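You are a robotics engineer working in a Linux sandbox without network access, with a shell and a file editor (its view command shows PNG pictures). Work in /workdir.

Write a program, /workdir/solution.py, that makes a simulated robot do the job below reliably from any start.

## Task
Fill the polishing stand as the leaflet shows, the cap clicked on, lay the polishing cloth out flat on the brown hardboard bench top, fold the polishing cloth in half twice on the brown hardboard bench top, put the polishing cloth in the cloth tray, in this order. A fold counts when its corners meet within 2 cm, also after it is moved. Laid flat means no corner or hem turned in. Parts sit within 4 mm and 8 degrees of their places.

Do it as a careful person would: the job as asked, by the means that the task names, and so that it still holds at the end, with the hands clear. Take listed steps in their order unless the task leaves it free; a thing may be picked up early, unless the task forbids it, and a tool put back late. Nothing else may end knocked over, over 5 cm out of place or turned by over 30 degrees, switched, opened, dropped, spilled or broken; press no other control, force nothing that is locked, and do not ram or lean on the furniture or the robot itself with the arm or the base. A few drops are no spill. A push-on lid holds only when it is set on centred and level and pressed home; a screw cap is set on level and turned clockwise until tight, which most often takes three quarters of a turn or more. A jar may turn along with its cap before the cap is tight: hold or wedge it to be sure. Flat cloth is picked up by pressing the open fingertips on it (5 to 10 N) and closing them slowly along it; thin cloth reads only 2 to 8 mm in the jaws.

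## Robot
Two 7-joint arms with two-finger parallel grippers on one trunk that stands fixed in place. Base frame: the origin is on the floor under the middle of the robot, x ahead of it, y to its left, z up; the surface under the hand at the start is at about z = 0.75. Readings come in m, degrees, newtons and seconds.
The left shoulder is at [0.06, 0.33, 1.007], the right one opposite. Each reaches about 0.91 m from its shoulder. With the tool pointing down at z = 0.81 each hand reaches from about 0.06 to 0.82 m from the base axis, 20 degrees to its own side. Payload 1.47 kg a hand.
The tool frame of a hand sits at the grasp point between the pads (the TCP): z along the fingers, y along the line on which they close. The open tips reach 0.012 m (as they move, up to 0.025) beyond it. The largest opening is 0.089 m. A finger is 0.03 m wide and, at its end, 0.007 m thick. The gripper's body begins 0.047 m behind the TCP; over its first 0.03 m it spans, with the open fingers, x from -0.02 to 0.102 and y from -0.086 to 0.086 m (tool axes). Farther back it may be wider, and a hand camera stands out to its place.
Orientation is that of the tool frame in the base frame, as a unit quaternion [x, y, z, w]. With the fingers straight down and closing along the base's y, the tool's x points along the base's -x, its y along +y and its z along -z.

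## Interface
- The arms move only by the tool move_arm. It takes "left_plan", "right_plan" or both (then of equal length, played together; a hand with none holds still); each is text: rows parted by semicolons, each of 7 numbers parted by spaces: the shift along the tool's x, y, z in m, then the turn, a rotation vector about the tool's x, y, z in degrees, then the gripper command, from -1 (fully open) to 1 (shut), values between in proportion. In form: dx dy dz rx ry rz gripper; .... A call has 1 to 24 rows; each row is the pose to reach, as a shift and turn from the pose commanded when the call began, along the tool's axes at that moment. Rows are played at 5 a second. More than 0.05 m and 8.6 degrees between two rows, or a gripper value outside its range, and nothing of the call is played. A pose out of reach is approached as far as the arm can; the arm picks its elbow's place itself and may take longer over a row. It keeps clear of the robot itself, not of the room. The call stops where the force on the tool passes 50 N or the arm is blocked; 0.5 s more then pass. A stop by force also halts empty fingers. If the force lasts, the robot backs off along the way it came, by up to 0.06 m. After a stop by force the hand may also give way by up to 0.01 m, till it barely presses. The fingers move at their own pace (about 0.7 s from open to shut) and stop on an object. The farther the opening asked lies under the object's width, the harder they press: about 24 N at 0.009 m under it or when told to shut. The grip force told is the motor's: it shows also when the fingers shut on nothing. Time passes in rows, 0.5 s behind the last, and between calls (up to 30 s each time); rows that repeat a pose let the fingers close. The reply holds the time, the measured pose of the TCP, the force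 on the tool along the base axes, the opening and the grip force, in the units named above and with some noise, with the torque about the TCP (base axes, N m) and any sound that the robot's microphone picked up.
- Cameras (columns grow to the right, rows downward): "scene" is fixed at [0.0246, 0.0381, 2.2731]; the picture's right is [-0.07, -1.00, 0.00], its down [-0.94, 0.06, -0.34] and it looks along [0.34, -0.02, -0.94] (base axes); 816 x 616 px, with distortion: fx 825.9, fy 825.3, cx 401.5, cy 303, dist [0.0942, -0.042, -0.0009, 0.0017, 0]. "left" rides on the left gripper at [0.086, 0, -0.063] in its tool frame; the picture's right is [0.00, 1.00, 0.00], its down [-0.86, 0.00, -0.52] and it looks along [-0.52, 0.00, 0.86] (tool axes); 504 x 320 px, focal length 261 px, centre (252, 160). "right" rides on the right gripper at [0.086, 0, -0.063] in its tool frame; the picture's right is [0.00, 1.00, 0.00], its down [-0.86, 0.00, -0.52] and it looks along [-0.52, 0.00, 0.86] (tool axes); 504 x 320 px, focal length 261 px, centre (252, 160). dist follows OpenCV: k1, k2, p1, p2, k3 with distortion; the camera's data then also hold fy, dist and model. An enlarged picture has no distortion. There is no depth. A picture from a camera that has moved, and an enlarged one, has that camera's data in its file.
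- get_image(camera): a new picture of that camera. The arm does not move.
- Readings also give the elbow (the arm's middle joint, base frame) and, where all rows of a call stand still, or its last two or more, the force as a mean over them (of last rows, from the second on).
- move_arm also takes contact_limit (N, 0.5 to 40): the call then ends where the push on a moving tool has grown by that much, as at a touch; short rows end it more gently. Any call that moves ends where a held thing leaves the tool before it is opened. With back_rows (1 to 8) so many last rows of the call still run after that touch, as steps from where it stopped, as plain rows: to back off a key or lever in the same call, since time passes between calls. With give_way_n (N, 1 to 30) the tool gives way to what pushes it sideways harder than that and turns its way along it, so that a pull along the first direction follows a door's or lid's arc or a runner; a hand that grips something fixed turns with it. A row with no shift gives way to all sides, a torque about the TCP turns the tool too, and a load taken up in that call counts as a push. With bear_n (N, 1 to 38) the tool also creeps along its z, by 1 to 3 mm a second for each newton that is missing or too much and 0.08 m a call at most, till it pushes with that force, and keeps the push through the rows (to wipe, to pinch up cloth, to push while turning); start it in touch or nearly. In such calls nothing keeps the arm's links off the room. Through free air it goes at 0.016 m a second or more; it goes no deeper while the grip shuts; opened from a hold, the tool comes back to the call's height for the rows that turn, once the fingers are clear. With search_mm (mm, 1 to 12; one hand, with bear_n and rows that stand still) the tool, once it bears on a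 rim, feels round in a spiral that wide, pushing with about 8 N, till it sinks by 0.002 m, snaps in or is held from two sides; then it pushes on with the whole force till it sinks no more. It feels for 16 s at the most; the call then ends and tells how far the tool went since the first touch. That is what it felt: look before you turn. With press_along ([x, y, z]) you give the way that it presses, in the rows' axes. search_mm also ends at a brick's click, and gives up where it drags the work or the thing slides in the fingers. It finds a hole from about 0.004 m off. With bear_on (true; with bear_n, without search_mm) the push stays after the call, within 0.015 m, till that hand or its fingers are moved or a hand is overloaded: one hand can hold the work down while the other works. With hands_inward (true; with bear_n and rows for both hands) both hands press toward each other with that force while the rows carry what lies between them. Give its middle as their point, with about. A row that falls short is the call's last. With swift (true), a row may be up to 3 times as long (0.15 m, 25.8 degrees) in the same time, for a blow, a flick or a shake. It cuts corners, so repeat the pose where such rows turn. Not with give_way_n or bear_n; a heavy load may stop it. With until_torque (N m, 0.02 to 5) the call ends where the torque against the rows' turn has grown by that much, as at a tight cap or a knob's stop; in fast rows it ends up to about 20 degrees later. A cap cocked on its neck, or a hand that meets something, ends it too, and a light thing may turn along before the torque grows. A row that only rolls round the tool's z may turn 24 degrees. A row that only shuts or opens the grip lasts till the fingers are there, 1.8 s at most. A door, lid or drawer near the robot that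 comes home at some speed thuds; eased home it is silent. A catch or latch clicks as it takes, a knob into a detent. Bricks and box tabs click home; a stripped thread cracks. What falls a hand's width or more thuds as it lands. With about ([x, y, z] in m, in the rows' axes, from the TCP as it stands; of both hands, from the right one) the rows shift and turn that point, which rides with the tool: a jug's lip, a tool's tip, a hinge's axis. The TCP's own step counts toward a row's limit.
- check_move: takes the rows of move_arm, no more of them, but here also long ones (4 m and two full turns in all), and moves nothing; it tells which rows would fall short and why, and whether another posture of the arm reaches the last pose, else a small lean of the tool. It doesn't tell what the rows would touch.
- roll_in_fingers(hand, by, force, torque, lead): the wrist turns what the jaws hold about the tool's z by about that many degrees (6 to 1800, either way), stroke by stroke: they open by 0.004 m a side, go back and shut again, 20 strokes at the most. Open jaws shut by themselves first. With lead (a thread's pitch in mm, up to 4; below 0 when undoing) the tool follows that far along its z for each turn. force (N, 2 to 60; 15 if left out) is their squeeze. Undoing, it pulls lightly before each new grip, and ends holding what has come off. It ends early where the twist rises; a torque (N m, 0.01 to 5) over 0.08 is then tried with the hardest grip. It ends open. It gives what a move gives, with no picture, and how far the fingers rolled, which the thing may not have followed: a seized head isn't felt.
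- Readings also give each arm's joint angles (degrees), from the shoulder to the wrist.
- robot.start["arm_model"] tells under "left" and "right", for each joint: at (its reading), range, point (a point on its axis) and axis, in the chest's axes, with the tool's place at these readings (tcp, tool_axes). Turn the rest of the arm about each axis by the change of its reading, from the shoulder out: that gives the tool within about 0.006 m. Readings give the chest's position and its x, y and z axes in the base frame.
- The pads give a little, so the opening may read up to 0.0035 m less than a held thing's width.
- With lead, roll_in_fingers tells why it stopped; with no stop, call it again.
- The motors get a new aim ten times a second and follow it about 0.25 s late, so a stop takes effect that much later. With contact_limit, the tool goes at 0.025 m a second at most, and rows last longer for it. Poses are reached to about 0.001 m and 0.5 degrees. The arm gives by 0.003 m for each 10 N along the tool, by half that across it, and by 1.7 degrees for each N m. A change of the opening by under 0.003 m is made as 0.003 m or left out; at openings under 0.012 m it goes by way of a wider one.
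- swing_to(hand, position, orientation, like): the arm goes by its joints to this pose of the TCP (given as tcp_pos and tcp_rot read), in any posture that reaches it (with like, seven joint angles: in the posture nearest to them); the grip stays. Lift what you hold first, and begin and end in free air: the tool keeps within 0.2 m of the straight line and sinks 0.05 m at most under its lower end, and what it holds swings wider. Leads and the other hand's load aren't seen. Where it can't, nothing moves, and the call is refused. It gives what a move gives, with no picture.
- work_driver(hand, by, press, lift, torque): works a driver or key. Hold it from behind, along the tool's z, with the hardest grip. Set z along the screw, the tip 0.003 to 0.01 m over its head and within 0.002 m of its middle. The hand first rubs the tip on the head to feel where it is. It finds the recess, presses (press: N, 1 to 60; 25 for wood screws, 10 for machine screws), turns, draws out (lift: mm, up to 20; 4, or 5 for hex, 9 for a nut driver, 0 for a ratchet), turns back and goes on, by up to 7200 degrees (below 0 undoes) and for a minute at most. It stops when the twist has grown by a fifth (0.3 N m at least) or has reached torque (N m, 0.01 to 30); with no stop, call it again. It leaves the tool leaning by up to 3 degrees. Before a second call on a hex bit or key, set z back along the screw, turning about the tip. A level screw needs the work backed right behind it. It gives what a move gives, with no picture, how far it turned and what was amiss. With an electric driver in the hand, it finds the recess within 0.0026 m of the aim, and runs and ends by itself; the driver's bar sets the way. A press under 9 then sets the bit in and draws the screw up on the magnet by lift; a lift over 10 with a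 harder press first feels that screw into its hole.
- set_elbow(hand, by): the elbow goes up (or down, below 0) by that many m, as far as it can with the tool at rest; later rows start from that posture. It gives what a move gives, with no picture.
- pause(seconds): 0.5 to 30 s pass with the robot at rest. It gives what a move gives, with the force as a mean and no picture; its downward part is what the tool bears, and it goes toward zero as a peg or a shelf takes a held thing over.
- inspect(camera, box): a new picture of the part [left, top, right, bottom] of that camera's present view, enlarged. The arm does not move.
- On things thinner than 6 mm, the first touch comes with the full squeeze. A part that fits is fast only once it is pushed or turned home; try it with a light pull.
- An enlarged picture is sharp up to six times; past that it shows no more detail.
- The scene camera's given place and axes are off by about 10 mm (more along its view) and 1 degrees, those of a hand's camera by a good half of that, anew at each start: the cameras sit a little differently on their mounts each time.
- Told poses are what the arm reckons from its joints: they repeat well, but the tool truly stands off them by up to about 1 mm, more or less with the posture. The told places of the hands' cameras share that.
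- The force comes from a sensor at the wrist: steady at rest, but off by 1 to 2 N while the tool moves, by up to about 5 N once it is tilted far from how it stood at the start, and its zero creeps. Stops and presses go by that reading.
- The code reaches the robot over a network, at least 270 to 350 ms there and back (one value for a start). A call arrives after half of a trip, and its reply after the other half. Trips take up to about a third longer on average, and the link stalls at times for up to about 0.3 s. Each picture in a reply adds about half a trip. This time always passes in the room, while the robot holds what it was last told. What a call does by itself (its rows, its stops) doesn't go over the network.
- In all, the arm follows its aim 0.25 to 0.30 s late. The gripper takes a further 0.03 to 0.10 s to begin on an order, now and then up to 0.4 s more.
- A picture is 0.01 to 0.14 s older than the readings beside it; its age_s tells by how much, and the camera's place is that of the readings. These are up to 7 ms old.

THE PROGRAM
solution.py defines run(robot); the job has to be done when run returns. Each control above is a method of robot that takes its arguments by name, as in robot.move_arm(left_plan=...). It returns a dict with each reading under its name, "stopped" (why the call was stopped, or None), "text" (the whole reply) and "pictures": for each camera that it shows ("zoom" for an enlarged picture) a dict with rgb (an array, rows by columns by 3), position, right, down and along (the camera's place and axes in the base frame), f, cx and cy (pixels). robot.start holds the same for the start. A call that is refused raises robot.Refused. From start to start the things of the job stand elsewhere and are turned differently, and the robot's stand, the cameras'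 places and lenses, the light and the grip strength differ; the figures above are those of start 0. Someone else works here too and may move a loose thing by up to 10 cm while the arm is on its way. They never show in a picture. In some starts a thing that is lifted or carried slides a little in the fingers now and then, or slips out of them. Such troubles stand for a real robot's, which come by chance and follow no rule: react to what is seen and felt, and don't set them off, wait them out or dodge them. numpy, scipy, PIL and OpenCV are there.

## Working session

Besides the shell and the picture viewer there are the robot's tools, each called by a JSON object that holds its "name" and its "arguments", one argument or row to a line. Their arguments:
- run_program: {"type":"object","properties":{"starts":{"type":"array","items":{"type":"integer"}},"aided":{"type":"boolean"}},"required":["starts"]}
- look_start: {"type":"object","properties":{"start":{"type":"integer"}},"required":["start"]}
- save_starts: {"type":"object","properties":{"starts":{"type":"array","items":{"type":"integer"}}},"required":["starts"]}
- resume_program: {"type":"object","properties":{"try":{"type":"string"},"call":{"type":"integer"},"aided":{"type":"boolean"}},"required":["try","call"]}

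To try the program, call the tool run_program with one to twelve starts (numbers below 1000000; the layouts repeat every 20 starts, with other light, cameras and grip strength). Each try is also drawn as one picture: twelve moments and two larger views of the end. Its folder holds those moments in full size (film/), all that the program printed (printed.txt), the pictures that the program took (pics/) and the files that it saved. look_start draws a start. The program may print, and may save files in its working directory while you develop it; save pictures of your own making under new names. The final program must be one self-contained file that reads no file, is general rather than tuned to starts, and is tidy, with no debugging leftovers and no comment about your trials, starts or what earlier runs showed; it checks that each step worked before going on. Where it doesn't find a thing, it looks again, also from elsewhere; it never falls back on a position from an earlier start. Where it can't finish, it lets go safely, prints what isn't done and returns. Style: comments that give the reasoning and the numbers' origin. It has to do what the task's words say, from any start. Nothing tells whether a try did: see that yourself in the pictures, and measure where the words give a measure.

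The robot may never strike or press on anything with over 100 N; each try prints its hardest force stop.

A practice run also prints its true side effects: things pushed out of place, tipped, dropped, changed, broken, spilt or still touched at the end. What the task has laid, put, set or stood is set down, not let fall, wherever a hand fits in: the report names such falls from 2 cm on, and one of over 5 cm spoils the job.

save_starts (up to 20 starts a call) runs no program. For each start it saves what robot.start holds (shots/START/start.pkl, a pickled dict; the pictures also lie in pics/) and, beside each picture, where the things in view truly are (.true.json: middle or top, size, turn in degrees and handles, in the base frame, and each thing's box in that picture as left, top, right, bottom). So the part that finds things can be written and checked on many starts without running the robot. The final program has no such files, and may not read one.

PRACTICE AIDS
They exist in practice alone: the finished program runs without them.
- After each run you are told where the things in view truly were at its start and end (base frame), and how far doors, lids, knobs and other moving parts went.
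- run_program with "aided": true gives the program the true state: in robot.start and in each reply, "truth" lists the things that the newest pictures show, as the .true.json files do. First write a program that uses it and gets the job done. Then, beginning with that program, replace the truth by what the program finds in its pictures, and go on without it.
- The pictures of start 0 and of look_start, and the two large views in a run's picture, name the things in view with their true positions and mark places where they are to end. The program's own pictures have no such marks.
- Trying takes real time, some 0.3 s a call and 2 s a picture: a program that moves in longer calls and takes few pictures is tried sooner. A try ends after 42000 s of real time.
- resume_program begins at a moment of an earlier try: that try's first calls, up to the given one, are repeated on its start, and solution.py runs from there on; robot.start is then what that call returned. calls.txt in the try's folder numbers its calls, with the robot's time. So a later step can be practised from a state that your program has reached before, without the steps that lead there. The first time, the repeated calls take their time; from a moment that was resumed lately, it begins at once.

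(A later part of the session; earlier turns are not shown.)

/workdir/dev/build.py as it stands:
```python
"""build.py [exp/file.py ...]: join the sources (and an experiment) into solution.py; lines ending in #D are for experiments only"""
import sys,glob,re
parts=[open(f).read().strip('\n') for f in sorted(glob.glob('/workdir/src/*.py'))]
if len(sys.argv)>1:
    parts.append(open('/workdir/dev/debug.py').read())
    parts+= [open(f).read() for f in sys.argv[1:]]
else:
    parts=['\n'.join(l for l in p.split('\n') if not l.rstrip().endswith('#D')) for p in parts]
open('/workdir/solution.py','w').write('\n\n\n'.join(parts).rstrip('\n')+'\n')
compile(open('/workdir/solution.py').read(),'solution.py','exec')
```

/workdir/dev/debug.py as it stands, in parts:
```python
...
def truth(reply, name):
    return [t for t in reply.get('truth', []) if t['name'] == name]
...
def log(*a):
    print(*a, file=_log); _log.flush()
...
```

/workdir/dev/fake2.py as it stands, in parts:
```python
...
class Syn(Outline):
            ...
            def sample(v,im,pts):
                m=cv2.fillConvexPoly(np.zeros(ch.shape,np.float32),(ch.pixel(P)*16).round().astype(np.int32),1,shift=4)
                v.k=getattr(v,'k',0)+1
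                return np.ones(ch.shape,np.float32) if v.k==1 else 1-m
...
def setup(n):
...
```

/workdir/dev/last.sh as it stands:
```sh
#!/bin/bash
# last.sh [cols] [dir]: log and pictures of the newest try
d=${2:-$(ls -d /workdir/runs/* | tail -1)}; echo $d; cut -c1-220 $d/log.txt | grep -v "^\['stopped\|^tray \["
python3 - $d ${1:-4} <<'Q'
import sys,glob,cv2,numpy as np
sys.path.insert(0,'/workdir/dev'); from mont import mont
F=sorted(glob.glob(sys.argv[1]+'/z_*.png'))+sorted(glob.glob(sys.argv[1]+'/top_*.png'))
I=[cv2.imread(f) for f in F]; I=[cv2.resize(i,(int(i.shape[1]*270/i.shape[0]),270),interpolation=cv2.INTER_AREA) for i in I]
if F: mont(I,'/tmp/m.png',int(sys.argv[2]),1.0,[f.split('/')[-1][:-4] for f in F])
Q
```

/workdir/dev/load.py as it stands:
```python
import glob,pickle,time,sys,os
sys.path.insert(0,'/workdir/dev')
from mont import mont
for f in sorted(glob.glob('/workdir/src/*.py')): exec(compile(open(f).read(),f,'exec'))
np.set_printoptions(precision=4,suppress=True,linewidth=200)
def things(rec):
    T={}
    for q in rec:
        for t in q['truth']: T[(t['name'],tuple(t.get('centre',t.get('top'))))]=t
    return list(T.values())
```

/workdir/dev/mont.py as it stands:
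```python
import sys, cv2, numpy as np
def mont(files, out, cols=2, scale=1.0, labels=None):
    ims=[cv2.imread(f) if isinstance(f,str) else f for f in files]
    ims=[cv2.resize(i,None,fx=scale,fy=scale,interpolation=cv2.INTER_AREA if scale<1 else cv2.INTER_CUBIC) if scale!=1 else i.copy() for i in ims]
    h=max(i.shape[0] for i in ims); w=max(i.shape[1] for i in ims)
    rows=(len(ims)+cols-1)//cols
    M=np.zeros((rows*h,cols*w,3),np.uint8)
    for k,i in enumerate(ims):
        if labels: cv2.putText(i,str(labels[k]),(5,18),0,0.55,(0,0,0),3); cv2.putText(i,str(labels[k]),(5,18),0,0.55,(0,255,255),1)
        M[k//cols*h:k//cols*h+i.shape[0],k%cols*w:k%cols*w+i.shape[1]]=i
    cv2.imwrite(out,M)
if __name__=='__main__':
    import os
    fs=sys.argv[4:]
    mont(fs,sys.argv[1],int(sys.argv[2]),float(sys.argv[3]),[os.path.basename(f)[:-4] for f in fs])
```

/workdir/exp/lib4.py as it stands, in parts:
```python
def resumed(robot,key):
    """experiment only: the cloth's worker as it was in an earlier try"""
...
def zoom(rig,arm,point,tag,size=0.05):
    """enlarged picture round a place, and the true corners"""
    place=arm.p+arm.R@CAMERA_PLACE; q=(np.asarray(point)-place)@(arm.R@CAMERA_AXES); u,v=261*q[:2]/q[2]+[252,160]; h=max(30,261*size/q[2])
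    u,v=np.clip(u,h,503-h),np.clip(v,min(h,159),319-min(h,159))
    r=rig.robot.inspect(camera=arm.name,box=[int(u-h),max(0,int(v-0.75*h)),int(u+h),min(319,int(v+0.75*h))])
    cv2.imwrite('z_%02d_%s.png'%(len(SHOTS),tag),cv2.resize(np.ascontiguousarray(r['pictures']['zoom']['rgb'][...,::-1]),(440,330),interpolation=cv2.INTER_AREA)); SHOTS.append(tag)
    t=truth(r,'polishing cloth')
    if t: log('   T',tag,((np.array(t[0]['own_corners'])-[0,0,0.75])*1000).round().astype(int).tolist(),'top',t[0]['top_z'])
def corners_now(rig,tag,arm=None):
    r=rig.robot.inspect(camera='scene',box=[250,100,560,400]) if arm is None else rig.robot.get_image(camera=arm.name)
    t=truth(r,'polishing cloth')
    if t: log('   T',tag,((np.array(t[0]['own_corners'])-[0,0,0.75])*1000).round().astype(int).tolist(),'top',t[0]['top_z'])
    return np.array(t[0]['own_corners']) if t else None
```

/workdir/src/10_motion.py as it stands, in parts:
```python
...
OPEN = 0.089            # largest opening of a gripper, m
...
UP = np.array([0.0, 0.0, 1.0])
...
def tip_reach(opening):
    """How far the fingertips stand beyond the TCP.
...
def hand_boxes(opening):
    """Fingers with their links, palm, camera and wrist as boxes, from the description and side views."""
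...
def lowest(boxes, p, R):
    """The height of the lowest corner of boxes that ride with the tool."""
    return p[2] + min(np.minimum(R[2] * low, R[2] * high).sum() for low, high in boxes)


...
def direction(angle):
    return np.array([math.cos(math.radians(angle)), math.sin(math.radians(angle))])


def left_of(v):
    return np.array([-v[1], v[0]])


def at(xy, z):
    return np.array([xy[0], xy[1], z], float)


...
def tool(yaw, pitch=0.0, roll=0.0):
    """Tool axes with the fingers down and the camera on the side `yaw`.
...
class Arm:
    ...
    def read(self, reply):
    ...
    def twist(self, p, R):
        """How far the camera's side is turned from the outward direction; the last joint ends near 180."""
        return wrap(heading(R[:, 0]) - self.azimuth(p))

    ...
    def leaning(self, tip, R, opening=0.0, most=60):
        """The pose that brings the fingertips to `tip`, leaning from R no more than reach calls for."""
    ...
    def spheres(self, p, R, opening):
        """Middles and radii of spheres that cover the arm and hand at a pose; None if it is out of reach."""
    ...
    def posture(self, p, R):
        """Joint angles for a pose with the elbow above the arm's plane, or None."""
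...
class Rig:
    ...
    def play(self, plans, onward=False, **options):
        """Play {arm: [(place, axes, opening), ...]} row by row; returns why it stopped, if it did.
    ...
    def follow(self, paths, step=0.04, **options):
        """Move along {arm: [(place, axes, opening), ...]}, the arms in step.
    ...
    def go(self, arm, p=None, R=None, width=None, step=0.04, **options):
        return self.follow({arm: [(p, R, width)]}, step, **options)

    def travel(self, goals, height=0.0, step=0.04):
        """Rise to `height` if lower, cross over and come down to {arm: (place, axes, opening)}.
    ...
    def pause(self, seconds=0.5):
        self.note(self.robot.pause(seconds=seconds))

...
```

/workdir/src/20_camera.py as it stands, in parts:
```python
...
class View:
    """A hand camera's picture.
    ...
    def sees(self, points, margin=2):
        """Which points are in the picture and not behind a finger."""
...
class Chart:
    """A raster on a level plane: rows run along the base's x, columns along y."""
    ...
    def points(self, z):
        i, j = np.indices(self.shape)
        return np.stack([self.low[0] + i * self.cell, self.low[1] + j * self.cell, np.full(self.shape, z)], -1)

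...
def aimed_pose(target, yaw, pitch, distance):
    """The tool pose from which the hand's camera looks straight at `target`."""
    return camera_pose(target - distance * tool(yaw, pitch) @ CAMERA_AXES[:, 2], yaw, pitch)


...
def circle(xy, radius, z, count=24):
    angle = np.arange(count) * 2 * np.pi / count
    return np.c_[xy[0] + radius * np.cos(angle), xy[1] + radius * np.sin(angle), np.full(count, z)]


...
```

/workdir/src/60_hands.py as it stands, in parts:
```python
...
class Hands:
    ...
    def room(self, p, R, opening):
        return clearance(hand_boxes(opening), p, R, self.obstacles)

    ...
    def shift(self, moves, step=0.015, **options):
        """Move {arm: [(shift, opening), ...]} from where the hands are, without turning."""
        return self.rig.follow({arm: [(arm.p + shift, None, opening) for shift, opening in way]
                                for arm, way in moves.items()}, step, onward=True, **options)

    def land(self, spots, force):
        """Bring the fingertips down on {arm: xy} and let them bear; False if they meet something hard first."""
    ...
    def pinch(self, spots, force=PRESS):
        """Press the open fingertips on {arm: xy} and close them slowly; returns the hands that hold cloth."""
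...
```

View /tmp/m.png

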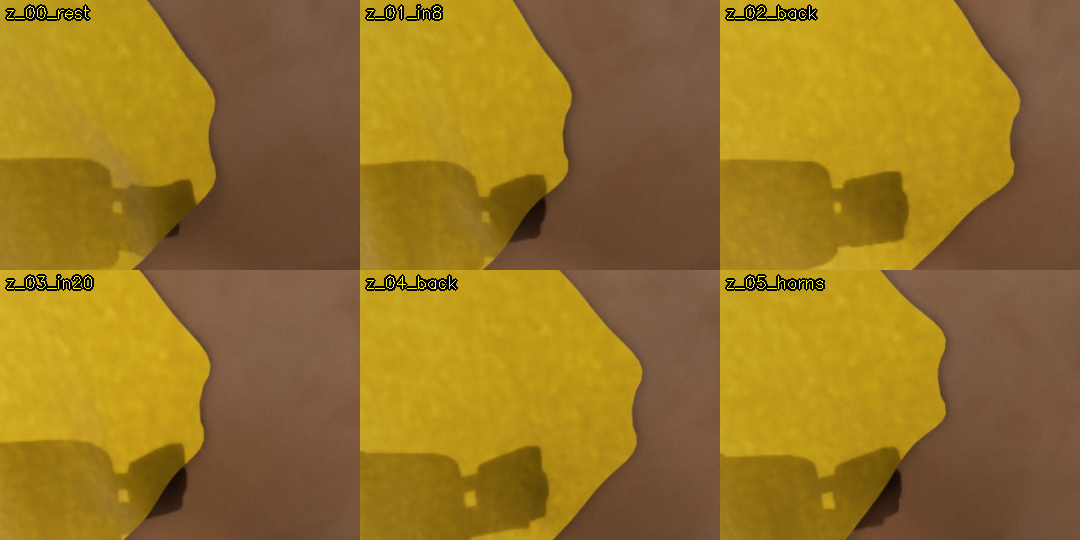

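```bash
cd /workdir && cat > exp/r3.py <<'P'
def run(robot):
    import traceback
    t0=time.time()
    try:
        c=resumed(robot,'011_4'); rig=c.rig; L,R=rig.arms; h=c.hands; z=c.z
        ear=np.array([0.737,-0.075]); inw=direction(135); side=left_of(inw)
        pin=ear+0.19*inw
        def place(xy,pitch,hh):
            Rm=tool(-45,pitch); return at(xy,z+hh)-tip_reach(0)*Rm[:,2]-0.015*np.sign(pitch)*-Rm[:,0]*1,Rm,0.0
        rig.travel({L:(*L.leaning(at(pin,z+0.03),tool(45)),0.0),R:place(ear,0,0.04)},z+0.03,0.045)
        h.land({L:pin},8); rig.play({L:[(L.p,L.R,0)]*4},bear_n=20,bear_on=True); log('pin',L.force)
        def check(tag):
            nonlocal ear
            rig.go(R,*R.leaning(at(ear+0.0*inw,z+0.07),tool(-45)),0.06); zoom(rig,R,at(ear,z),tag,0.07)
            t=truth(rig.robot.last,'polishing cloth')[0]['own_corners']; ear=np.array(t[1][:2]); d=np.linalg.norm(ear-t[3][:2]); log('diag %.0f'%(1000*d),L.force)
            return d>0.432
        for F,pitch,off in((4,12,0.003),(10,12,0.003),(10,0,0.012)):
            # positive pitch: the fingertip's rear edge is the low one
            Rm=tool(-45,pitch); edge=-0.015*Rm[:,0] if pitch else 0*Rm[:,0]
            p=at(ear+off*inw,z+0.010)-tip_reach(0)*Rm[:,2]-edge
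            rig.follow({R:[(p+0.02*UP,Rm,0.0),(p,Rm,0.0)]},0.015)
            rig.play({R:[(R.p,R.R,0)]*6},bear_n=F,press_along=[float(x) for x in -R.R[2]]); log('down',(R.p-p)*1000,R.force)
            for k in range(3):
                h.shift({R:[(at(-0.02*inw,0),None)]},0.005,bear_n=F,press_along=[float(x) for x in -R.R[2]]); log(' wipe',(R.p-p)*1000,R.force,L.force)
            h.shift({R:[(0.03*UP,None)]})
            if check('wipe%d_%d'%(F,pitch)): break
    except Exception:
        log(traceback.format_exc())
    log('wall',time.time()-t0)
P
python3 - <<'P'
exec(open('/workdir/dev/load.py').read())
R=tool(-45,12); print(R[:,0],R[:,2])
P
python3 dev/build.py exp/lib3.py exp/lib4.py exp/r3.py
```

```text
[ 0.6917 -0.6917  0.2079] [ 0.147  -0.147  -0.9781]
```

{"name": "resume_program", "arguments": {
  "try": "011_start4",
  "call": 145,
  "aided": true
}}

```text
start 4: the program ran to its end; ended at 400 s after 28 calls; force stops 0; side effects: polish cloth is still touched; picture: runs/015_start4/film.png
truly, at the start (base frame, m): compound bar middle [0.535, 0.431, 0.78], turned 11.0 degrees; compound bar middle [0.511, 0.178, 0.78], turned 107.0 degrees; compound bar middle [0.482, 0.462, 0.78], turned 161.0 degrees; compound bar middle [0.547, 0.593, 0.78], turned 132.0 degrees; felt wheel middle [0.382, 0.402, 0.76], turned -179.0 degrees; felt wheel middle [0.622, 0.232, 0.76], turned 112.0 degrees; felt wheel middle [0.452, 0.255, 0.76], turned -80.0 degrees; felt wheel middle [0.378, 0.173, 0.76], turned 38.0 degrees; alloy polish middle [0.353, 0.624, 0.795], turned -27.0 degrees; polish cap middle [0.43, 0.508, 0.758], turned 141.0 degrees; polishing cloth middle [0.555, 0.031, 0.765], its own corners [[0.668, 0.053, 0.751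], [0.664, -0.047, 0.751], [0.544, -0.092, 0.756], [0.413, 0.08, 0.751]], 38% lying open; brown hardboard bench top top [0.7, 0.06, 0.75], turned -90.0 degrees; polish tray top [0.619, -0.285, 0.754], turned -111.0 degrees; cloth tray middle [0.619, -0.285, 0.765], turned -111.0 degrees
truly, at the end (base frame, m): compound bar middle [0.535, 0.431, 0.78], turned 11.0 degrees; compound bar middle [0.48, 0.639, 0.78], turned 107.0 degrees; compound bar middle [0.482, 0.462, 0.78], turned 161.0 degrees; compound bar middle [0.547, 0.593, 0.78], turned 132.0 degrees; felt wheel middle [0.382, 0.402, 0.76], turned -179.0 degrees; felt wheel middle [0.748, 0.476, 0.76], turned 120.0 degrees; felt wheel middle [0.733, 0.541, 0.76], turned -76.0 degrees; felt wheel middle [0.479, 0.38, 0.76], turned 39.0 degrees; alloy polish middle [0.353, 0.624, 0.795], turned -27.0 degrees; polish cap middle [0.43, 0.508, 0.758], turned 141.0 degrees; polishing cloth middle [0.616, 0.049, 0.752], its own corners [[0.788, 0.18, 0.753], [0.724, -0.106, 0.751], [0.46, -0.097, 0.751], [0.475, 0.218, 0.751]], 95% lying open; brown hardboard bench top top [0.7, 0.06, 0.75], turned -90.0 degrees; cloth tray middle [0.619, -0.285, 0.765], turned -111.0 degrees; polishing stand middle [0.635, 0.395, 0.769], turned -90.0 degrees; leaflet middle [0.897, 0.402, 0.883], turned -83.0 degrees
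```

```bash
cd /workdir; dev/last.sh 3
```

```text
/workdir/runs/015_start4
pin [-3.8  3.  20. ]
down [ 1.9129  0.9871 -8.0769] [-0.8  0.6  4.5]
 wipe [ 15.3129 -11.4129  -7.9769] [-1.5  1.6  4.6] [-2.5  1.7 19.2]
 wipe [ 28.8129 -24.0129  -8.0769] [-3.2  3.5  4.7] [-1.1  0.8 18.4]
 wipe [ 30.3129 -27.2129  -8.0769] [-3.9  3.8  4.7] [-0.9  0.5 19.1]
   T wipe4_12 [[773, 204, 3], [729, -82, 1], [460, -96, 1], [462, 217, 1]] top 0.77
diag 401 [-1.4  1.  19.7]
down [ 2.3129  1.3871 -8.0769] [-2.  -0.6  9. ]
 wipe [16.2129 -9.8129 -8.0769] [-2.4  2.   9.9] [-1.   0.8 19.3]
 wipe [ 29.7129 -22.6129  -8.1769] [-4.7  3.7 10.5] [-0.5  0.7 18.9]
 wipe [ 42.3129 -33.5129  -8.0769] [-7.3  7.7 10.7] [ 3.1 -1.8 18.3]
   SHORT clock: 384.2 |                  right joints allow a turn about the tool's z of: [120.0, -250.0] | chest position: [-0.0005, -0.0001, 1.0069] | chest axes: [[1.0, 0.0, 0.0004], [0.0, 1.0, 0.0001], [-0.0004, -0.0
   T wipe10_12 [[778, 198, 1], [682, -69, 1], [468, -98, 1], [467, 215, 1]] top 0.78
diag 356 [ 0.8 -1.  20.8]
down [ 2.2853  0.3147 -7.7884] [-2.  -0.8 10.1]
 wipe [ 15.7853 -11.5853  -7.8884] [-1.7  1.9  9.5] [ 1.2 -1.2 20.7]
 wipe [ 29.9853 -25.1853  -7.7884] [-2.4  2.2 10.2] [ 1.3 -1.1 20.5]
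 wipe [ 44.2853 -39.0853  -7.5884] [-2.6  2.1 10.7] [ 1.6 -1.5 20.2]
   T wipe10_0 [[788, 180, 3], [724, -106, 1], [460, -97, 1], [475, 218, 1]] top 0.768
diag 409 [ 1.1 -1.2 20.7]
wall 603.3300170898438
```

View /tmp/m.png

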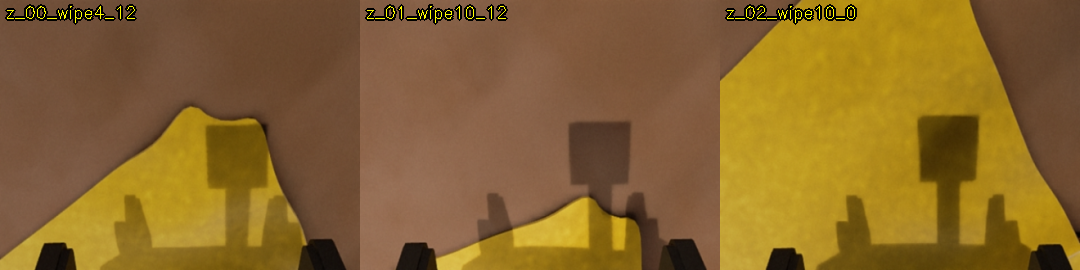

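```bash
cd /workdir && cat > dev/t_ears.py <<'P'
exec(open('/workdir/dev/load.py').read())
run=sys.argv[1]; rows=[]; N=8; S=110
for n in sys.argv[2:]:
    rec=pickle.load(open('/workdir/runs/%s_start%s/rec.pkl'%(run,n),'rb')); row=np.zeros((S,S*2*N+10,3),np.uint8); k=0
    for i,q in enumerate(rec):
        if 'tag' not in q or k>=N: continue
        t=[t for r in rec[i-1:i+1] for t in r['truth'] if t['name']=='polishing cloth']
        if t:
            C=np.array(t[0]['own_corners']); V=[View(r['pic'],r['mount'],r['w'],r['bench']) for r in rec[i-1:i+1]]
            for j,c in enumerate((1,3)):
                v=max(V,key=lambda v:v.sees(C[c])-np.linalg.norm(v.place-C[c])); ch=Chart(C[c][:2]-0.044,C[c][:2]+0.044,0.0008)
                im=v.sample(v.rgb,ch.points(C[c][2]))[:S,:S,::-1][::-1,::-1].copy(); cv2.circle(im,(55,55),2,(0,120,0),-1)
                cv2.putText(im,'%s:%d z%.0f'%(n,k+1,1000*C[c][2]-750),(1,10),0,0.36,(255,0,0),1); x=(j*N+k)*S+10*j; row[:,x:x+S]=im
        k+=1
    rows.append(row)
cv2.imwrite('/tmp/m.png',np.vstack(rows))
P
python3 dev/t_ears.py 011 0 1 2 3 4 6 7 8 9 13 15 18
```

```text
(no output)
```

View /tmp/m.png

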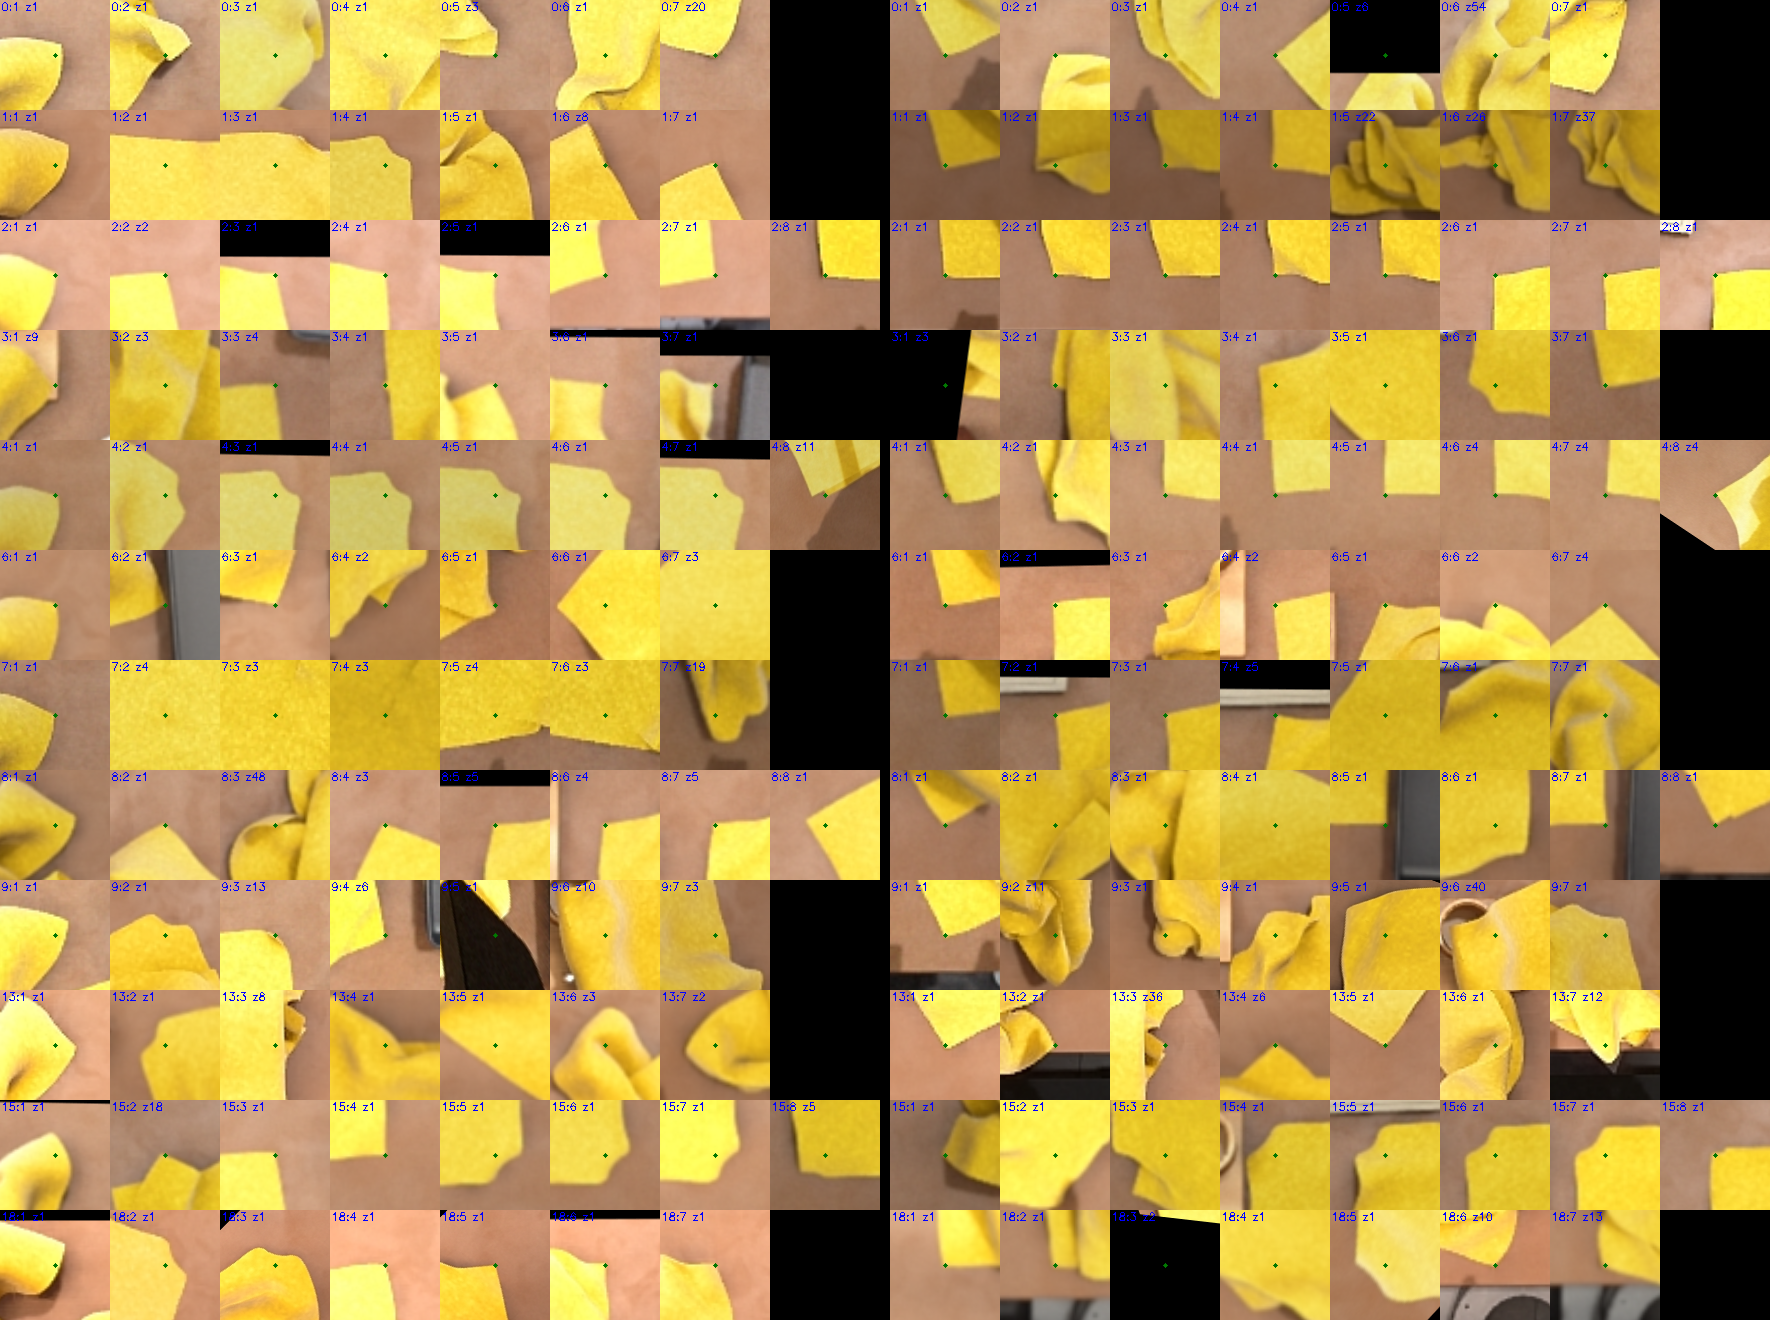

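```bash
cd /workdir && cat > exp/r1.py <<'P'
def run(robot):
    import traceback
    t0=time.time()
    try:
        c=resumed(robot,'011_4'); rig=c.rig; L,R=rig.arms; h=c.hands; z=c.z
        ear=np.array([0.737,-0.075]); inw=direction(135); xy=ear+0.06*inw
        rig.travel({R:(*R.leaning(at(xy,z+0.03),tool(45),0.04),0.04),L:(*aimed_pose(np.array([0.64,-0.03,z+0.09]),100,-28,0.36),OPEN)},z+0.2,0.048)
        def see(tag):
            C=corners_now(rig,tag,L); zoom(rig,L,C[1],tag,0.05); log(R.tip-[0,0,z])
        h.pinch({R:xy})
        rig.follow({R:[(R.p+[0,0,0.05],None,None),(at([0.64,-0.03],z+0.19),tool(85),None)]},0.02); see('lifted')
        rig.pause(3); see('waited')
        p=R.p.copy(); rows=[(p+at(0.06*s*X,0),R.R,0) for s in (1,1,-1,-1,1,1,-1,-1,0,0)]
        log(rig.play({R:rows},swift=True)); see('shaken')
        rig.follow({R:[(at([0.64,-0.03],z+0.08),None,None),(at([0.72,-0.03],z+0.05),None,None)]},0.015); see('outward')
        rig.follow({R:[(at([0.68,-0.03],z+0.15),None,None)]},0.02); see('again')
    except Exception:
        log(traceback.format_exc())
    log('wall',time.time()-t0)
P
python3 - <<'P'
exec(open('/workdir/dev/fake2.py').read().split("if __name__")[0])
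c=setup(4); L,R=c.rig.arms; z=.75
p,Rm=aimed_pose(np.array([0.64,-0.03,z+0.09]),100,-28,0.36); print(p,Rm[:,2],L.posture(p,Rm),L.twist(p,Rm),lowest(hand_boxes(OPEN),p,Rm))
for q,y in(([0.64,-0.03,z+0.19],85),([0.695,-0.033,z+0.03],45),([0.72,-0.03,z+0.05],85)):
    a,b=L.spheres(p,Rm,OPEN),R.spheres(np.array(q),tool(y),0.0); print((spatial.distance.cdist(a[:,:3],b[:,:3])-a[:,3:]-b[:,3]).min())
print(c.hands.room(p,Rm,OPEN))
P
python3 dev/build.py exp/lib3.py exp/lib4.py exp/r1.py
```

```text
tray [ 0.619 -0.285] -111.0 1.0
site [0.545 0.065] [0.    0.005] -0.1939636636342387
[0.6048 0.1698 1.0094] [ 0.0815 -0.4623 -0.8829] [  6.9731  10.7902   0.     101.8045  30.4938  62.2363  93.7321] 116.38695313855942 0.9913149917609492
0.06788814942109843
0.14259209046361865
Traceback (most recent call last):
  File "<stdin>", line 5, in <module>
TypeError: 'NoneType' object is not subscriptable
```

```bash
cd /workdir && sed -i 's/at(\[0.72,-0.03\],z+0.05)/at([0.70,-0.05],z+0.05)/' exp/r1.py && python3 dev/build.py exp/lib3.py exp/lib4.py exp/r1.py
```

```text
(no output)
```

{"name": "resume_program", "arguments": {
  "try": "011_start4",
  "call": 145,
  "aided": true
}}

```text
start 4: the program ran to its end; ended at 388 s after 20 calls; force stops 0; side effects: polish cloth is still touched; picture: runs/016_start4/film.png
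truly, at the start (base frame, m): compound bar middle [0.535, 0.431, 0.78], turned 11.0 degrees; compound bar middle [0.511, 0.178, 0.78], turned 107.0 degrees; compound bar middle [0.482, 0.462, 0.78], turned 161.0 degrees; compound bar middle [0.547, 0.593, 0.78], turned 132.0 degrees; felt wheel middle [0.382, 0.402, 0.76], turned -179.0 degrees; felt wheel middle [0.622, 0.232, 0.76], turned 112.0 degrees; felt wheel middle [0.452, 0.255, 0.76], turned -80.0 degrees; felt wheel middle [0.378, 0.173, 0.76], turned 38.0 degrees; alloy polish middle [0.353, 0.624, 0.795], turned -27.0 degrees; polish cap middle [0.43, 0.508, 0.758], turned 141.0 degrees; polishing cloth middle [0.555, 0.031, 0.765], its own corners [[0.668, 0.053, 0.751], [0.664, -0.047, 0.751], [0.544, -0.092, 0.756], [0.413, 0.08, 0.751]], 38% lying open; brown hardboard bench top top [0.7, 0.06, 0.75], turned -90.0 degrees; polish tray top [0.619, -0.285, 0.754], turned -111.0 degrees; cloth tray middle [0.619, -0.285, 0.765], turned -111.0 degrees
truly, at the end (base frame, m): compound bar middle [0.535, 0.431, 0.78], turned 11.0 degrees; compound bar middle [0.547, 0.593, 0.78], turned 132.0 degrees; felt wheel middle [0.382, 0.402, 0.76], turned -179.0 degrees; felt wheel middle [0.479, 0.38, 0.76], turned 39.0 degrees; alloy polish middle [0.353, 0.624, 0.795], turned -27.0 degrees; polishing cloth middle [0.635, 0.014, 0.78], its own corners [[0.758, 0.071, 0.752], [0.682, -0.02, 0.815], [0.578, -0.146, 0.78], [0.492, 0.14, 0.751]], 56% lying open; brown hardboard bench top top [0.7, 0.06, 0.75], turned -90.0 degrees; polish tray top [0.619, -0.285, 0.754], turned -111.0 degrees; cloth tray middle [0.619, -0.285, 0.765], turned -111.0 degrees; polishing stand middle [0.635, 0.395, 0.769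], turned -90.0 degrees; leaflet middle [0.897, 0.402, 0.883], turned -83.0 degrees
```

```bash
cd /workdir; dev/last.sh 3
```

```text
/workdir/runs/016_start4
   landed r h 1.7 F 7
   pinch r w 2.1
   T lifted [[756, 71, 2], [645, -21, 97], [503, -144, 1], [486, 170, 1]] top 0.919
   T lifted [[756, 71, 2], [646, -21, 96], [503, -144, 1], [486, 170, 1]] top 0.918
[ 0.6391 -0.0308  0.1603]
   T waited [[756, 71, 2], [646, -21, 97], [503, -144, 1], [486, 170, 1]] top 0.918
   T waited [[756, 71, 2], [646, -21, 97], [503, -144, 1], [486, 170, 1]] top 0.918
[ 0.639  -0.0306  0.1591]
   SHORT clock: 378.9 |                 right hand out of reach, approached as far as the arm can: row 1 (row 1: the arm is stretched; short by 0.008 m and 0.0 degrees) | right joints allow a turn about the tool's z of: 
fell short
   T shaken [[757, 71, 1], [692, -23, 96], [572, -144, 31], [492, 140, 1]] top 0.918
   T shaken [[757, 71, 1], [691, -23, 96], [572, -144, 31], [492, 140, 1]] top 0.918
[ 0.6915 -0.0303  0.1591]
   T outward [[758, 71, 1], [666, -37, 22], [578, -146, 30], [492, 140, 1]] top 0.798
   T outward [[758, 71, 1], [666, -37, 22], [578, -146, 30], [492, 140, 1]] top 0.798
[ 0.7002 -0.0506  0.0261]
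   T again [[758, 71, 2], [681, -20, 65], [578, -146, 30], [492, 140, 1]] top 0.885
   T again [[758, 71, 2], [682, -20, 65], [578, -146, 30], [492, 140, 1]] top 0.885
[ 0.6793 -0.0295  0.126 ]
wall 414.0524814128876
```

View /tmp/m.png

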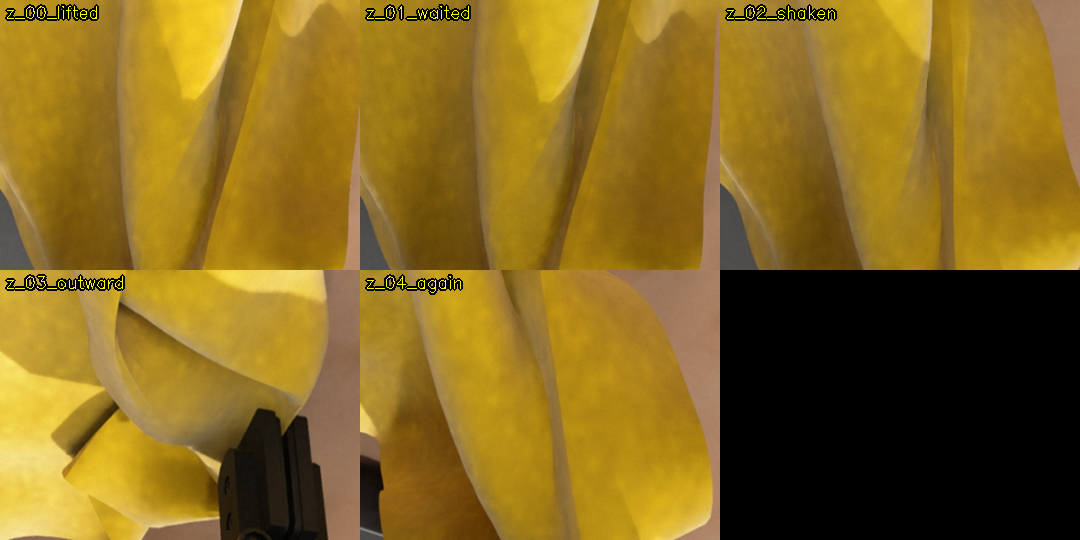

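```bash
cd /workdir && grep -l "force on the tool\|79 N" runs/010*/log.txt; for f in $(grep -l "79 N" runs/010*/log.txt); do grep -B14 -A8 "79 N" $f | cut -c1-220; done; cat exp/c2.py | cut -c1-240
```

```text
runs/010_start4/log.txt
LOOK spread0 t=116 n=48 open 0.41 top 34 area 0.41 sides 121 131 161 232 diag 230 121 flaws 2.0 0.8 1.7 0.9 2.4
  pair cost 12.6 line 17 flip 0 ends [90, -90] miss [59, 23]
  pinch l h 2.1 F 6 w 2.3 lean 0 r h 0.7 F 8 w 2.1 lean 1
  taut at 273 pull 1.3 w 0.0023 0.0021
  laid w 0.0023 0.0021
LOOK spread1 t=157 n=66 open 0.87 top 20 area 0.95 sides 314 312 275 174 diag 439 272 flaws 1.4 1.3 0.8 1.8 2.5
  pair cost 5.9 line 105 flip 0 ends [-90, -90] miss [15, 22]
  pinch l h 1.5 F 7 w 0.0 lean 0 r h 1.1 F 6 w 0.0 lean 1
LOOK spread2 t=178 n=77 open 0.88 top 17 area 0.97 sides 317 312 281 174 diag 440 286 flaws 0.7 1.1 1.0 1.9
  pair cost 4.0 line -77 flip 1 ends [90, 90] miss [23, 17]
  pinch l h 1.2 F 7 w 0.0 lean 0 r h 0.8 F 8 w 0.0 lean 1
LOOK spread3 t=206 n=90 open 0.88 top 18 area 0.98 sides 312 303 283 185 diag 442 295 flaws 2.2 0.6 1.0 2.3 2.7
  pull [[-99.0, 42.0], [30.0, -20.0]] [1.7 0.  4.4] [-1.8  1.3  3.6]
LOOK pull0 t=226 n=98 open 0.85 top 11 area 0.89 sides 307 300 278 188 diag 434 301 flaws 1.8 1.5 0.8 2.2
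   STOP call 103 stopped in row 16 (left hand): the force on the tool passed its limit at 79 N (the readings are from after the
  pull [[-98.0, 25.0], [32.0, -16.0]] [-0.2 -0.1  0.5] [0.1 0.  0.3]
LOOK pull1 t=245 n=107 open 0.28 top -699 area 0.00 sides 302 81 258 107 diag 365 198 flaws 2.1 2.1
end 244.9 6.718053058
class Cloth(Base):
    def spread(s,o,style,rel,flip):
        L,R=s.L,s.R; K=o.corners; opts=[]; w={'edge':0.036,'on':0.036,'diag':0.04}[style]
        for i,j in itertools.permutations(range(len(K)),2):
            a,b=K[i],K[j]; d=np.linalg.norm(a.xy-b.xy)
            if not 0.09<d<0.33 or (o.middle-a.xy)@left_of(b.xy-a.xy)<0: continue
            da,db=[np.linalg.norm(s.C[:,:2]-k.xy,axis=1) for k in (a,b)]
            cost=a.flaw+b.flaw+min(da.min(),0.04)*200+min(db.min(),0.04)*200+12*((da.argmin()-db.argmin())%2==0)
            P=[]
            for k,sg in((a,-1),(b,1)):
                e,dd=spun(k.inward,45*sg),spun(k.inward,-45*sg)
                xy=k.xy+{'edge':0.019*e+(w/2-0.004)*dd,'on':0.019*e+(w/2+0.006)*dd,'diag':(w/2+0.008)*k.inward}[style]
                P.append((xy,heading(e),0 if style!='diag' else 45*sg))
            for order in((L,R),(R,L)):
                line=wrap(heading((b.xy-a.xy)*(1 if order[0] is L else -1))+90)
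                if abs(line)>115: continue
                for fa,fb,ta,tb in itertools.product((0,180),(0,180),(0,30,-30),(0,30,-30)):
                    sp={arm:(xy,e+off+f+t,(-90 if arm is L else 90)+off+f+t) for arm,(xy,e,off),f,t in zip(order,P,(fa,fb),(ta,tb))}
                    opts.append((cost+abs(line)/100+(abs(ta)+abs(tb))/20+0.7*((order[0] is R)!=flip)+sum(abs(arm.twist(at(v[0],0),tool(v[1])))/500 for arm,v in sp.items()),sp,line,order[0] is R))
        x0,yc,z=s.site[0]-0.135,s.site[1],s.z; sg={L:1,R:-1}
        def way(sp,line,t):
            m0=(sp[L][0]+sp[R][0])/2; half=np.linalg.norm(sp[L][0]-sp[R][0])/2; ang=wrap(heading(sp[L][0]-sp[R][0])-90)
            m=m0+t*(np.array([x0+0.27,yc])-m0)
            return {a:(at(m+sg[a]*(half+t*t*max(0,0.075-half))*direction(90+ang*(1-t)),z+0.08+0.25*min(1,1.5*t)),tool(sp[a][1]+t*wrap(sp[a][2]-sp[a][1]))) for a in(L,R)}
        for cost,sp,line,flipped in sorted(opts,key=lambda x:x[0])[:400]:
            W=[way(sp,line,t) for t in(0,0.33,0.66,1)]
            if any(abs(a.twist(*q[a]))>150 for q in W for a in(L,R)) or any(abs(a.twist(at([x0,yc+sg[a]*0.13],z),tool(sp[a][2])))>152 for a in (L,R)): continue
            if any(np.linalg.norm(v[0]-a.shoulder)>0.725 or clearance(hand_boxes(w),at(v[0],z+0.022),tool(v[1]),s.obst)<0.008 for a,v in sp.items()): continue
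            if all(hands_gap(q.values())>0.025 for q in W): break
        else: log('  no pair'); return False
        log('  pair cost %.1f line %.0f flip %d'%(cost,line,flipped),'ends',[round(wrap(sp[a][2])) for a in(L,R)],'miss',[int(1000*np.linalg.norm(s.C[:,:2]-sp[a][0],axis=1).min()) for a in(L,R)])
        if not s.pinch({a:(sp[a][0],tool(sp[a][1])) for a in(L,R)},w): s.drop([L,R]); return True
        s.move({a:[way(sp,line,t)[a] for t in np.linspace(0,1,7)] for a in(L,R)},0.03)
        half=s.stretch(0.285)/2; s.snap(R,'hang')
        s.move({a:[(np.array([x0+x,yc+sg[a]*half,z+h]),tool(sp[a][2])) for x,h in((0.335,0.325),(0.335,0.305),(0.27,0.265),(0.17,0.17),(0.05,0.05),(0.0,0.02),(0,0.007))] for a in(L,R)},0.03)
        log('  laid w',L.width,R.width)
        s.release([L,R],np.array([-1.0,0]),rel); return True
    def square(s):
        C=s.C[:,:2]; m=C.mean(0); o=np.argsort([heading(c-m) for c in C]); C=C[o]
        a=heading(sum(spun(c-m,-90*k) for k,c in enumerate(C)))
        return C,np.array([m+0.3/2**0.5*direction(a+90*k) for k in range(4)])
    def pull(s,k,F):
        C,T=s.square(); L,R=s.L,s.R; i,j=(k,k+2) if C[k][1]>C[k+2][1] else (k+2,k); m=C.mean(0)
        sp={a:(C[q]+0.03*unit(m-C[q]),tool(0)) for a,q in((L,i),(R,j))}
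        if s.hover(sp,0.0): return
        s.land(sp,0.0,F); sh={a:at(T[q]-C[q]+0.004*unit(C[q]-m),0) for a,q in((L,i),(R,j))}; n=int(max(np.linalg.norm(v) for v in sh.values())/0.006)+2
        s.rig.play({a:[(a.p+sh[a]*t,a.R,0) for t in np.linspace(0,1,n)[1:]] for a in sp},onward=True,bear_n=F)
        log('  pull',[(v[:2]*1000).round().tolist() for v in sh.values()],L.force,R.force)
        s.rig.follow({a:[(a.p+0.02*UP,None,None),(a.p+0.07*UP,None,None)] for a in sp},0.015,onward=True)
    def fold(s,sp,d,h,end,rel,w,tilt=0):
        """sp {arm:(xy,yaw)}; d drag direction; end: where the middle of the crease is to end"""
        arms=list(sp); z=s.z; m=np.mean([v[0] for v in sp.values()],0); axis=at(left_of(d),0)
        if not s.pinch({a:(xy,R) for a,(xy,R) in sp.items()},w): s.drop(arms); return False
        s.move({a:[(at(xy,z+h+0.02),R)] for a,(xy,R) in sp.items()},0.015)
        if len(arms)==2: s.stretch(np.linalg.norm(s.L.tip-s.R.tip)+0.012)
        s.peek(arms[-1],'hang'); off={a:a.tip[:2]-np.mean([b.tip[:2] for b in arms],0) for a in arms}
        s.lay({a:(off[a],sp[a][1]) for a in arms},d,h,end,rel,tilt); return True
    def lay(s,sp,d,h,end,rel,tilt=0):
        axis=at(left_of(d),0)
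        s.move({a:[(at(end+off-d*x,s.z+y),turn(axis,tilt*t)@R) for x,y,t in((h+0.035,h+0.02,0),(h+0.035,h+0.008,0),(h-0.02,h-0.025,0.2),(0.025,0.035,1),(0,0.014,1))] for a,(off,R) in sp.items()},0.018)
        s.release(list(sp),d,rel,0.03,0.02)
    def scoop(s,o,n,theta,deep,w=0.05):
        R=s.R; rig=s.rig; c,n,along,across=o.axes(n); v=left_of(n); P=o.points-c; band=np.abs(P@v)<0.02; m=c+n*(P[band]@n).max()
        R0=min((tool(heading(v)),tool(heading(-v))),key=lambda A:abs(R.twist(at(m,0),A))); A=turn(at(v,0),theta)@R0; y=A[:,1]*np.sign(A[:2,1]@n)
        def pose(inside,h,w): return at(m-n*inside,s.z+h+0.007*math.sin(math.radians(theta)))-y*w/2-tip_reach(w)*A[:,2],A,w
        rig.travel({s.L:(at(s.site+[-0.06,0.33],1.02),tool(0),OPEN)},0.9,0.048)
        if theta==0:
            if not s.pinch({R:(m-n*(0.03-0.003),A)},0.06): s.drop([R]); return
        else:
            rig.travel({R:pose(-0.008,0.06,w)},0.88,0.048); rig.go(R,*pose(-0.008,0.008,w),step=0.012); rig.go(R,*pose(-0.008,-0.004,w),step=0.002,contact_limit=2)
            h=R.p[2]-pose(0,0,w)[0][2]+0.0006; s.snap(R,'down')
            rig.follow({R:[pose(-0.008,h,w),pose(deep,h,w)]},0.008,onward=True); s.snap(R,'in')
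            rig.play({R:[pose(deep,h,x) for x in np.linspace(w,0.01,7)[1:]]+[(*pose(deep,h,0.008)[:2],0.0)]*2},onward=True); s.snap(R,'shut')
            log('  scoop h %.1f w %.1f'%(h*1000,R.width*1000),R.force)
        t=R.tip; s.move({R:[(at(t-at(n,0)*0.02,s.z+0.06),A),(at(t-at(n,0)*0.06,s.z+0.17),R0)]},0.015); s.peek(R,'carried'); log('  w %.1f'%(R.width*1000))
        s.lay({R:(np.zeros(2),R0)},n,0.145,s.spine,'air',20)
def run(robot):
    import traceback
    n=start_no(robot); robot=record(robot); rig=Rig(robot); L,R=rig.left,rig.right
    try:
        c=Cloth(rig,n); c.ready(); k=sorted(KNOWN).index(n)
        style=('edge','on','diag')[k%3]; rel=('sweep','press')[k//3%2]; log('VARIANT',k,style,rel)
        o=c.look('heap')
        for it in range(4):
            if not c.spread(o,style,rel,it%2==1): break
            o=c.look('spread%d'%it)
            if c.open>0.8 and all(min(np.linalg.norm(k.xy-q[:2]) for k in o.corners)<0.008 for q in c.C): break
        for it in range(2):
            if c.open<0.7 or c.open>0.97: break
            C,T=c.square(); c.pull(int(np.linalg.norm(C[0]-C[2])>np.linalg.norm(C[1]-C[3])),4); o=c.look('pull%d'%it)
        if c.open>0.84:
            two=k%2==1; X,Y=np.array([1.0,0]),np.array([0,1.0]); r1=('air','sweep')[k//2%2]; log('FOLD two',two,r1)
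            m,u,al,ac=o.axes(Y if two else X); v=left_of(u)
            if two:   # ridge along x, the left hand far
                sp={L:(m-v*(ac/2-0.02),tool(heading(-v))),R:(m+v*(ac/2-0.02),tool(heading(-v)))}
                c.fold(sp,-u,0.15,c.site-0.085*Y,r1,0.05)
            else:
                sp={L:(m+v*(ac/2-0.02),tool(heading(-v))),R:(m-v*(ac/2-0.02),tool(heading(v)))}
                c.fold(sp,-u,0.15,c.site-0.075*X,r1,0.05)
            o=c.look('fold1'); m,u,al,ac=o.axes(X if two else Y); v=left_of(u)
            if two:
                c.spine=c.site-0.04*X; sp={L:(m+v*(ac/2-0.018),tool(heading(v),-8)),R:(m-v*(ac/2-0.018),tool(heading(-v),-8))}
            else:
                c.spine=c.site-0.02*Y; sp={R:(m,tool(heading(-v)))}
            c.fold(sp,-u,0.15,c.spine,r1,0.06); o=c.look('fold2')
            for it in range(2):
                theta,deep=((40,0.02),(25,0.012),(0,0))[(k//4+it)%3]; log('CARRY',theta)
                c.scoop(o,-u,theta,deep); o=c.look('carry%d'%it)
    except Exception:
        log(traceback.format_exc())
    log('end',rig.reply['clock'],time.process_time())
    dump('rec',REC)
```

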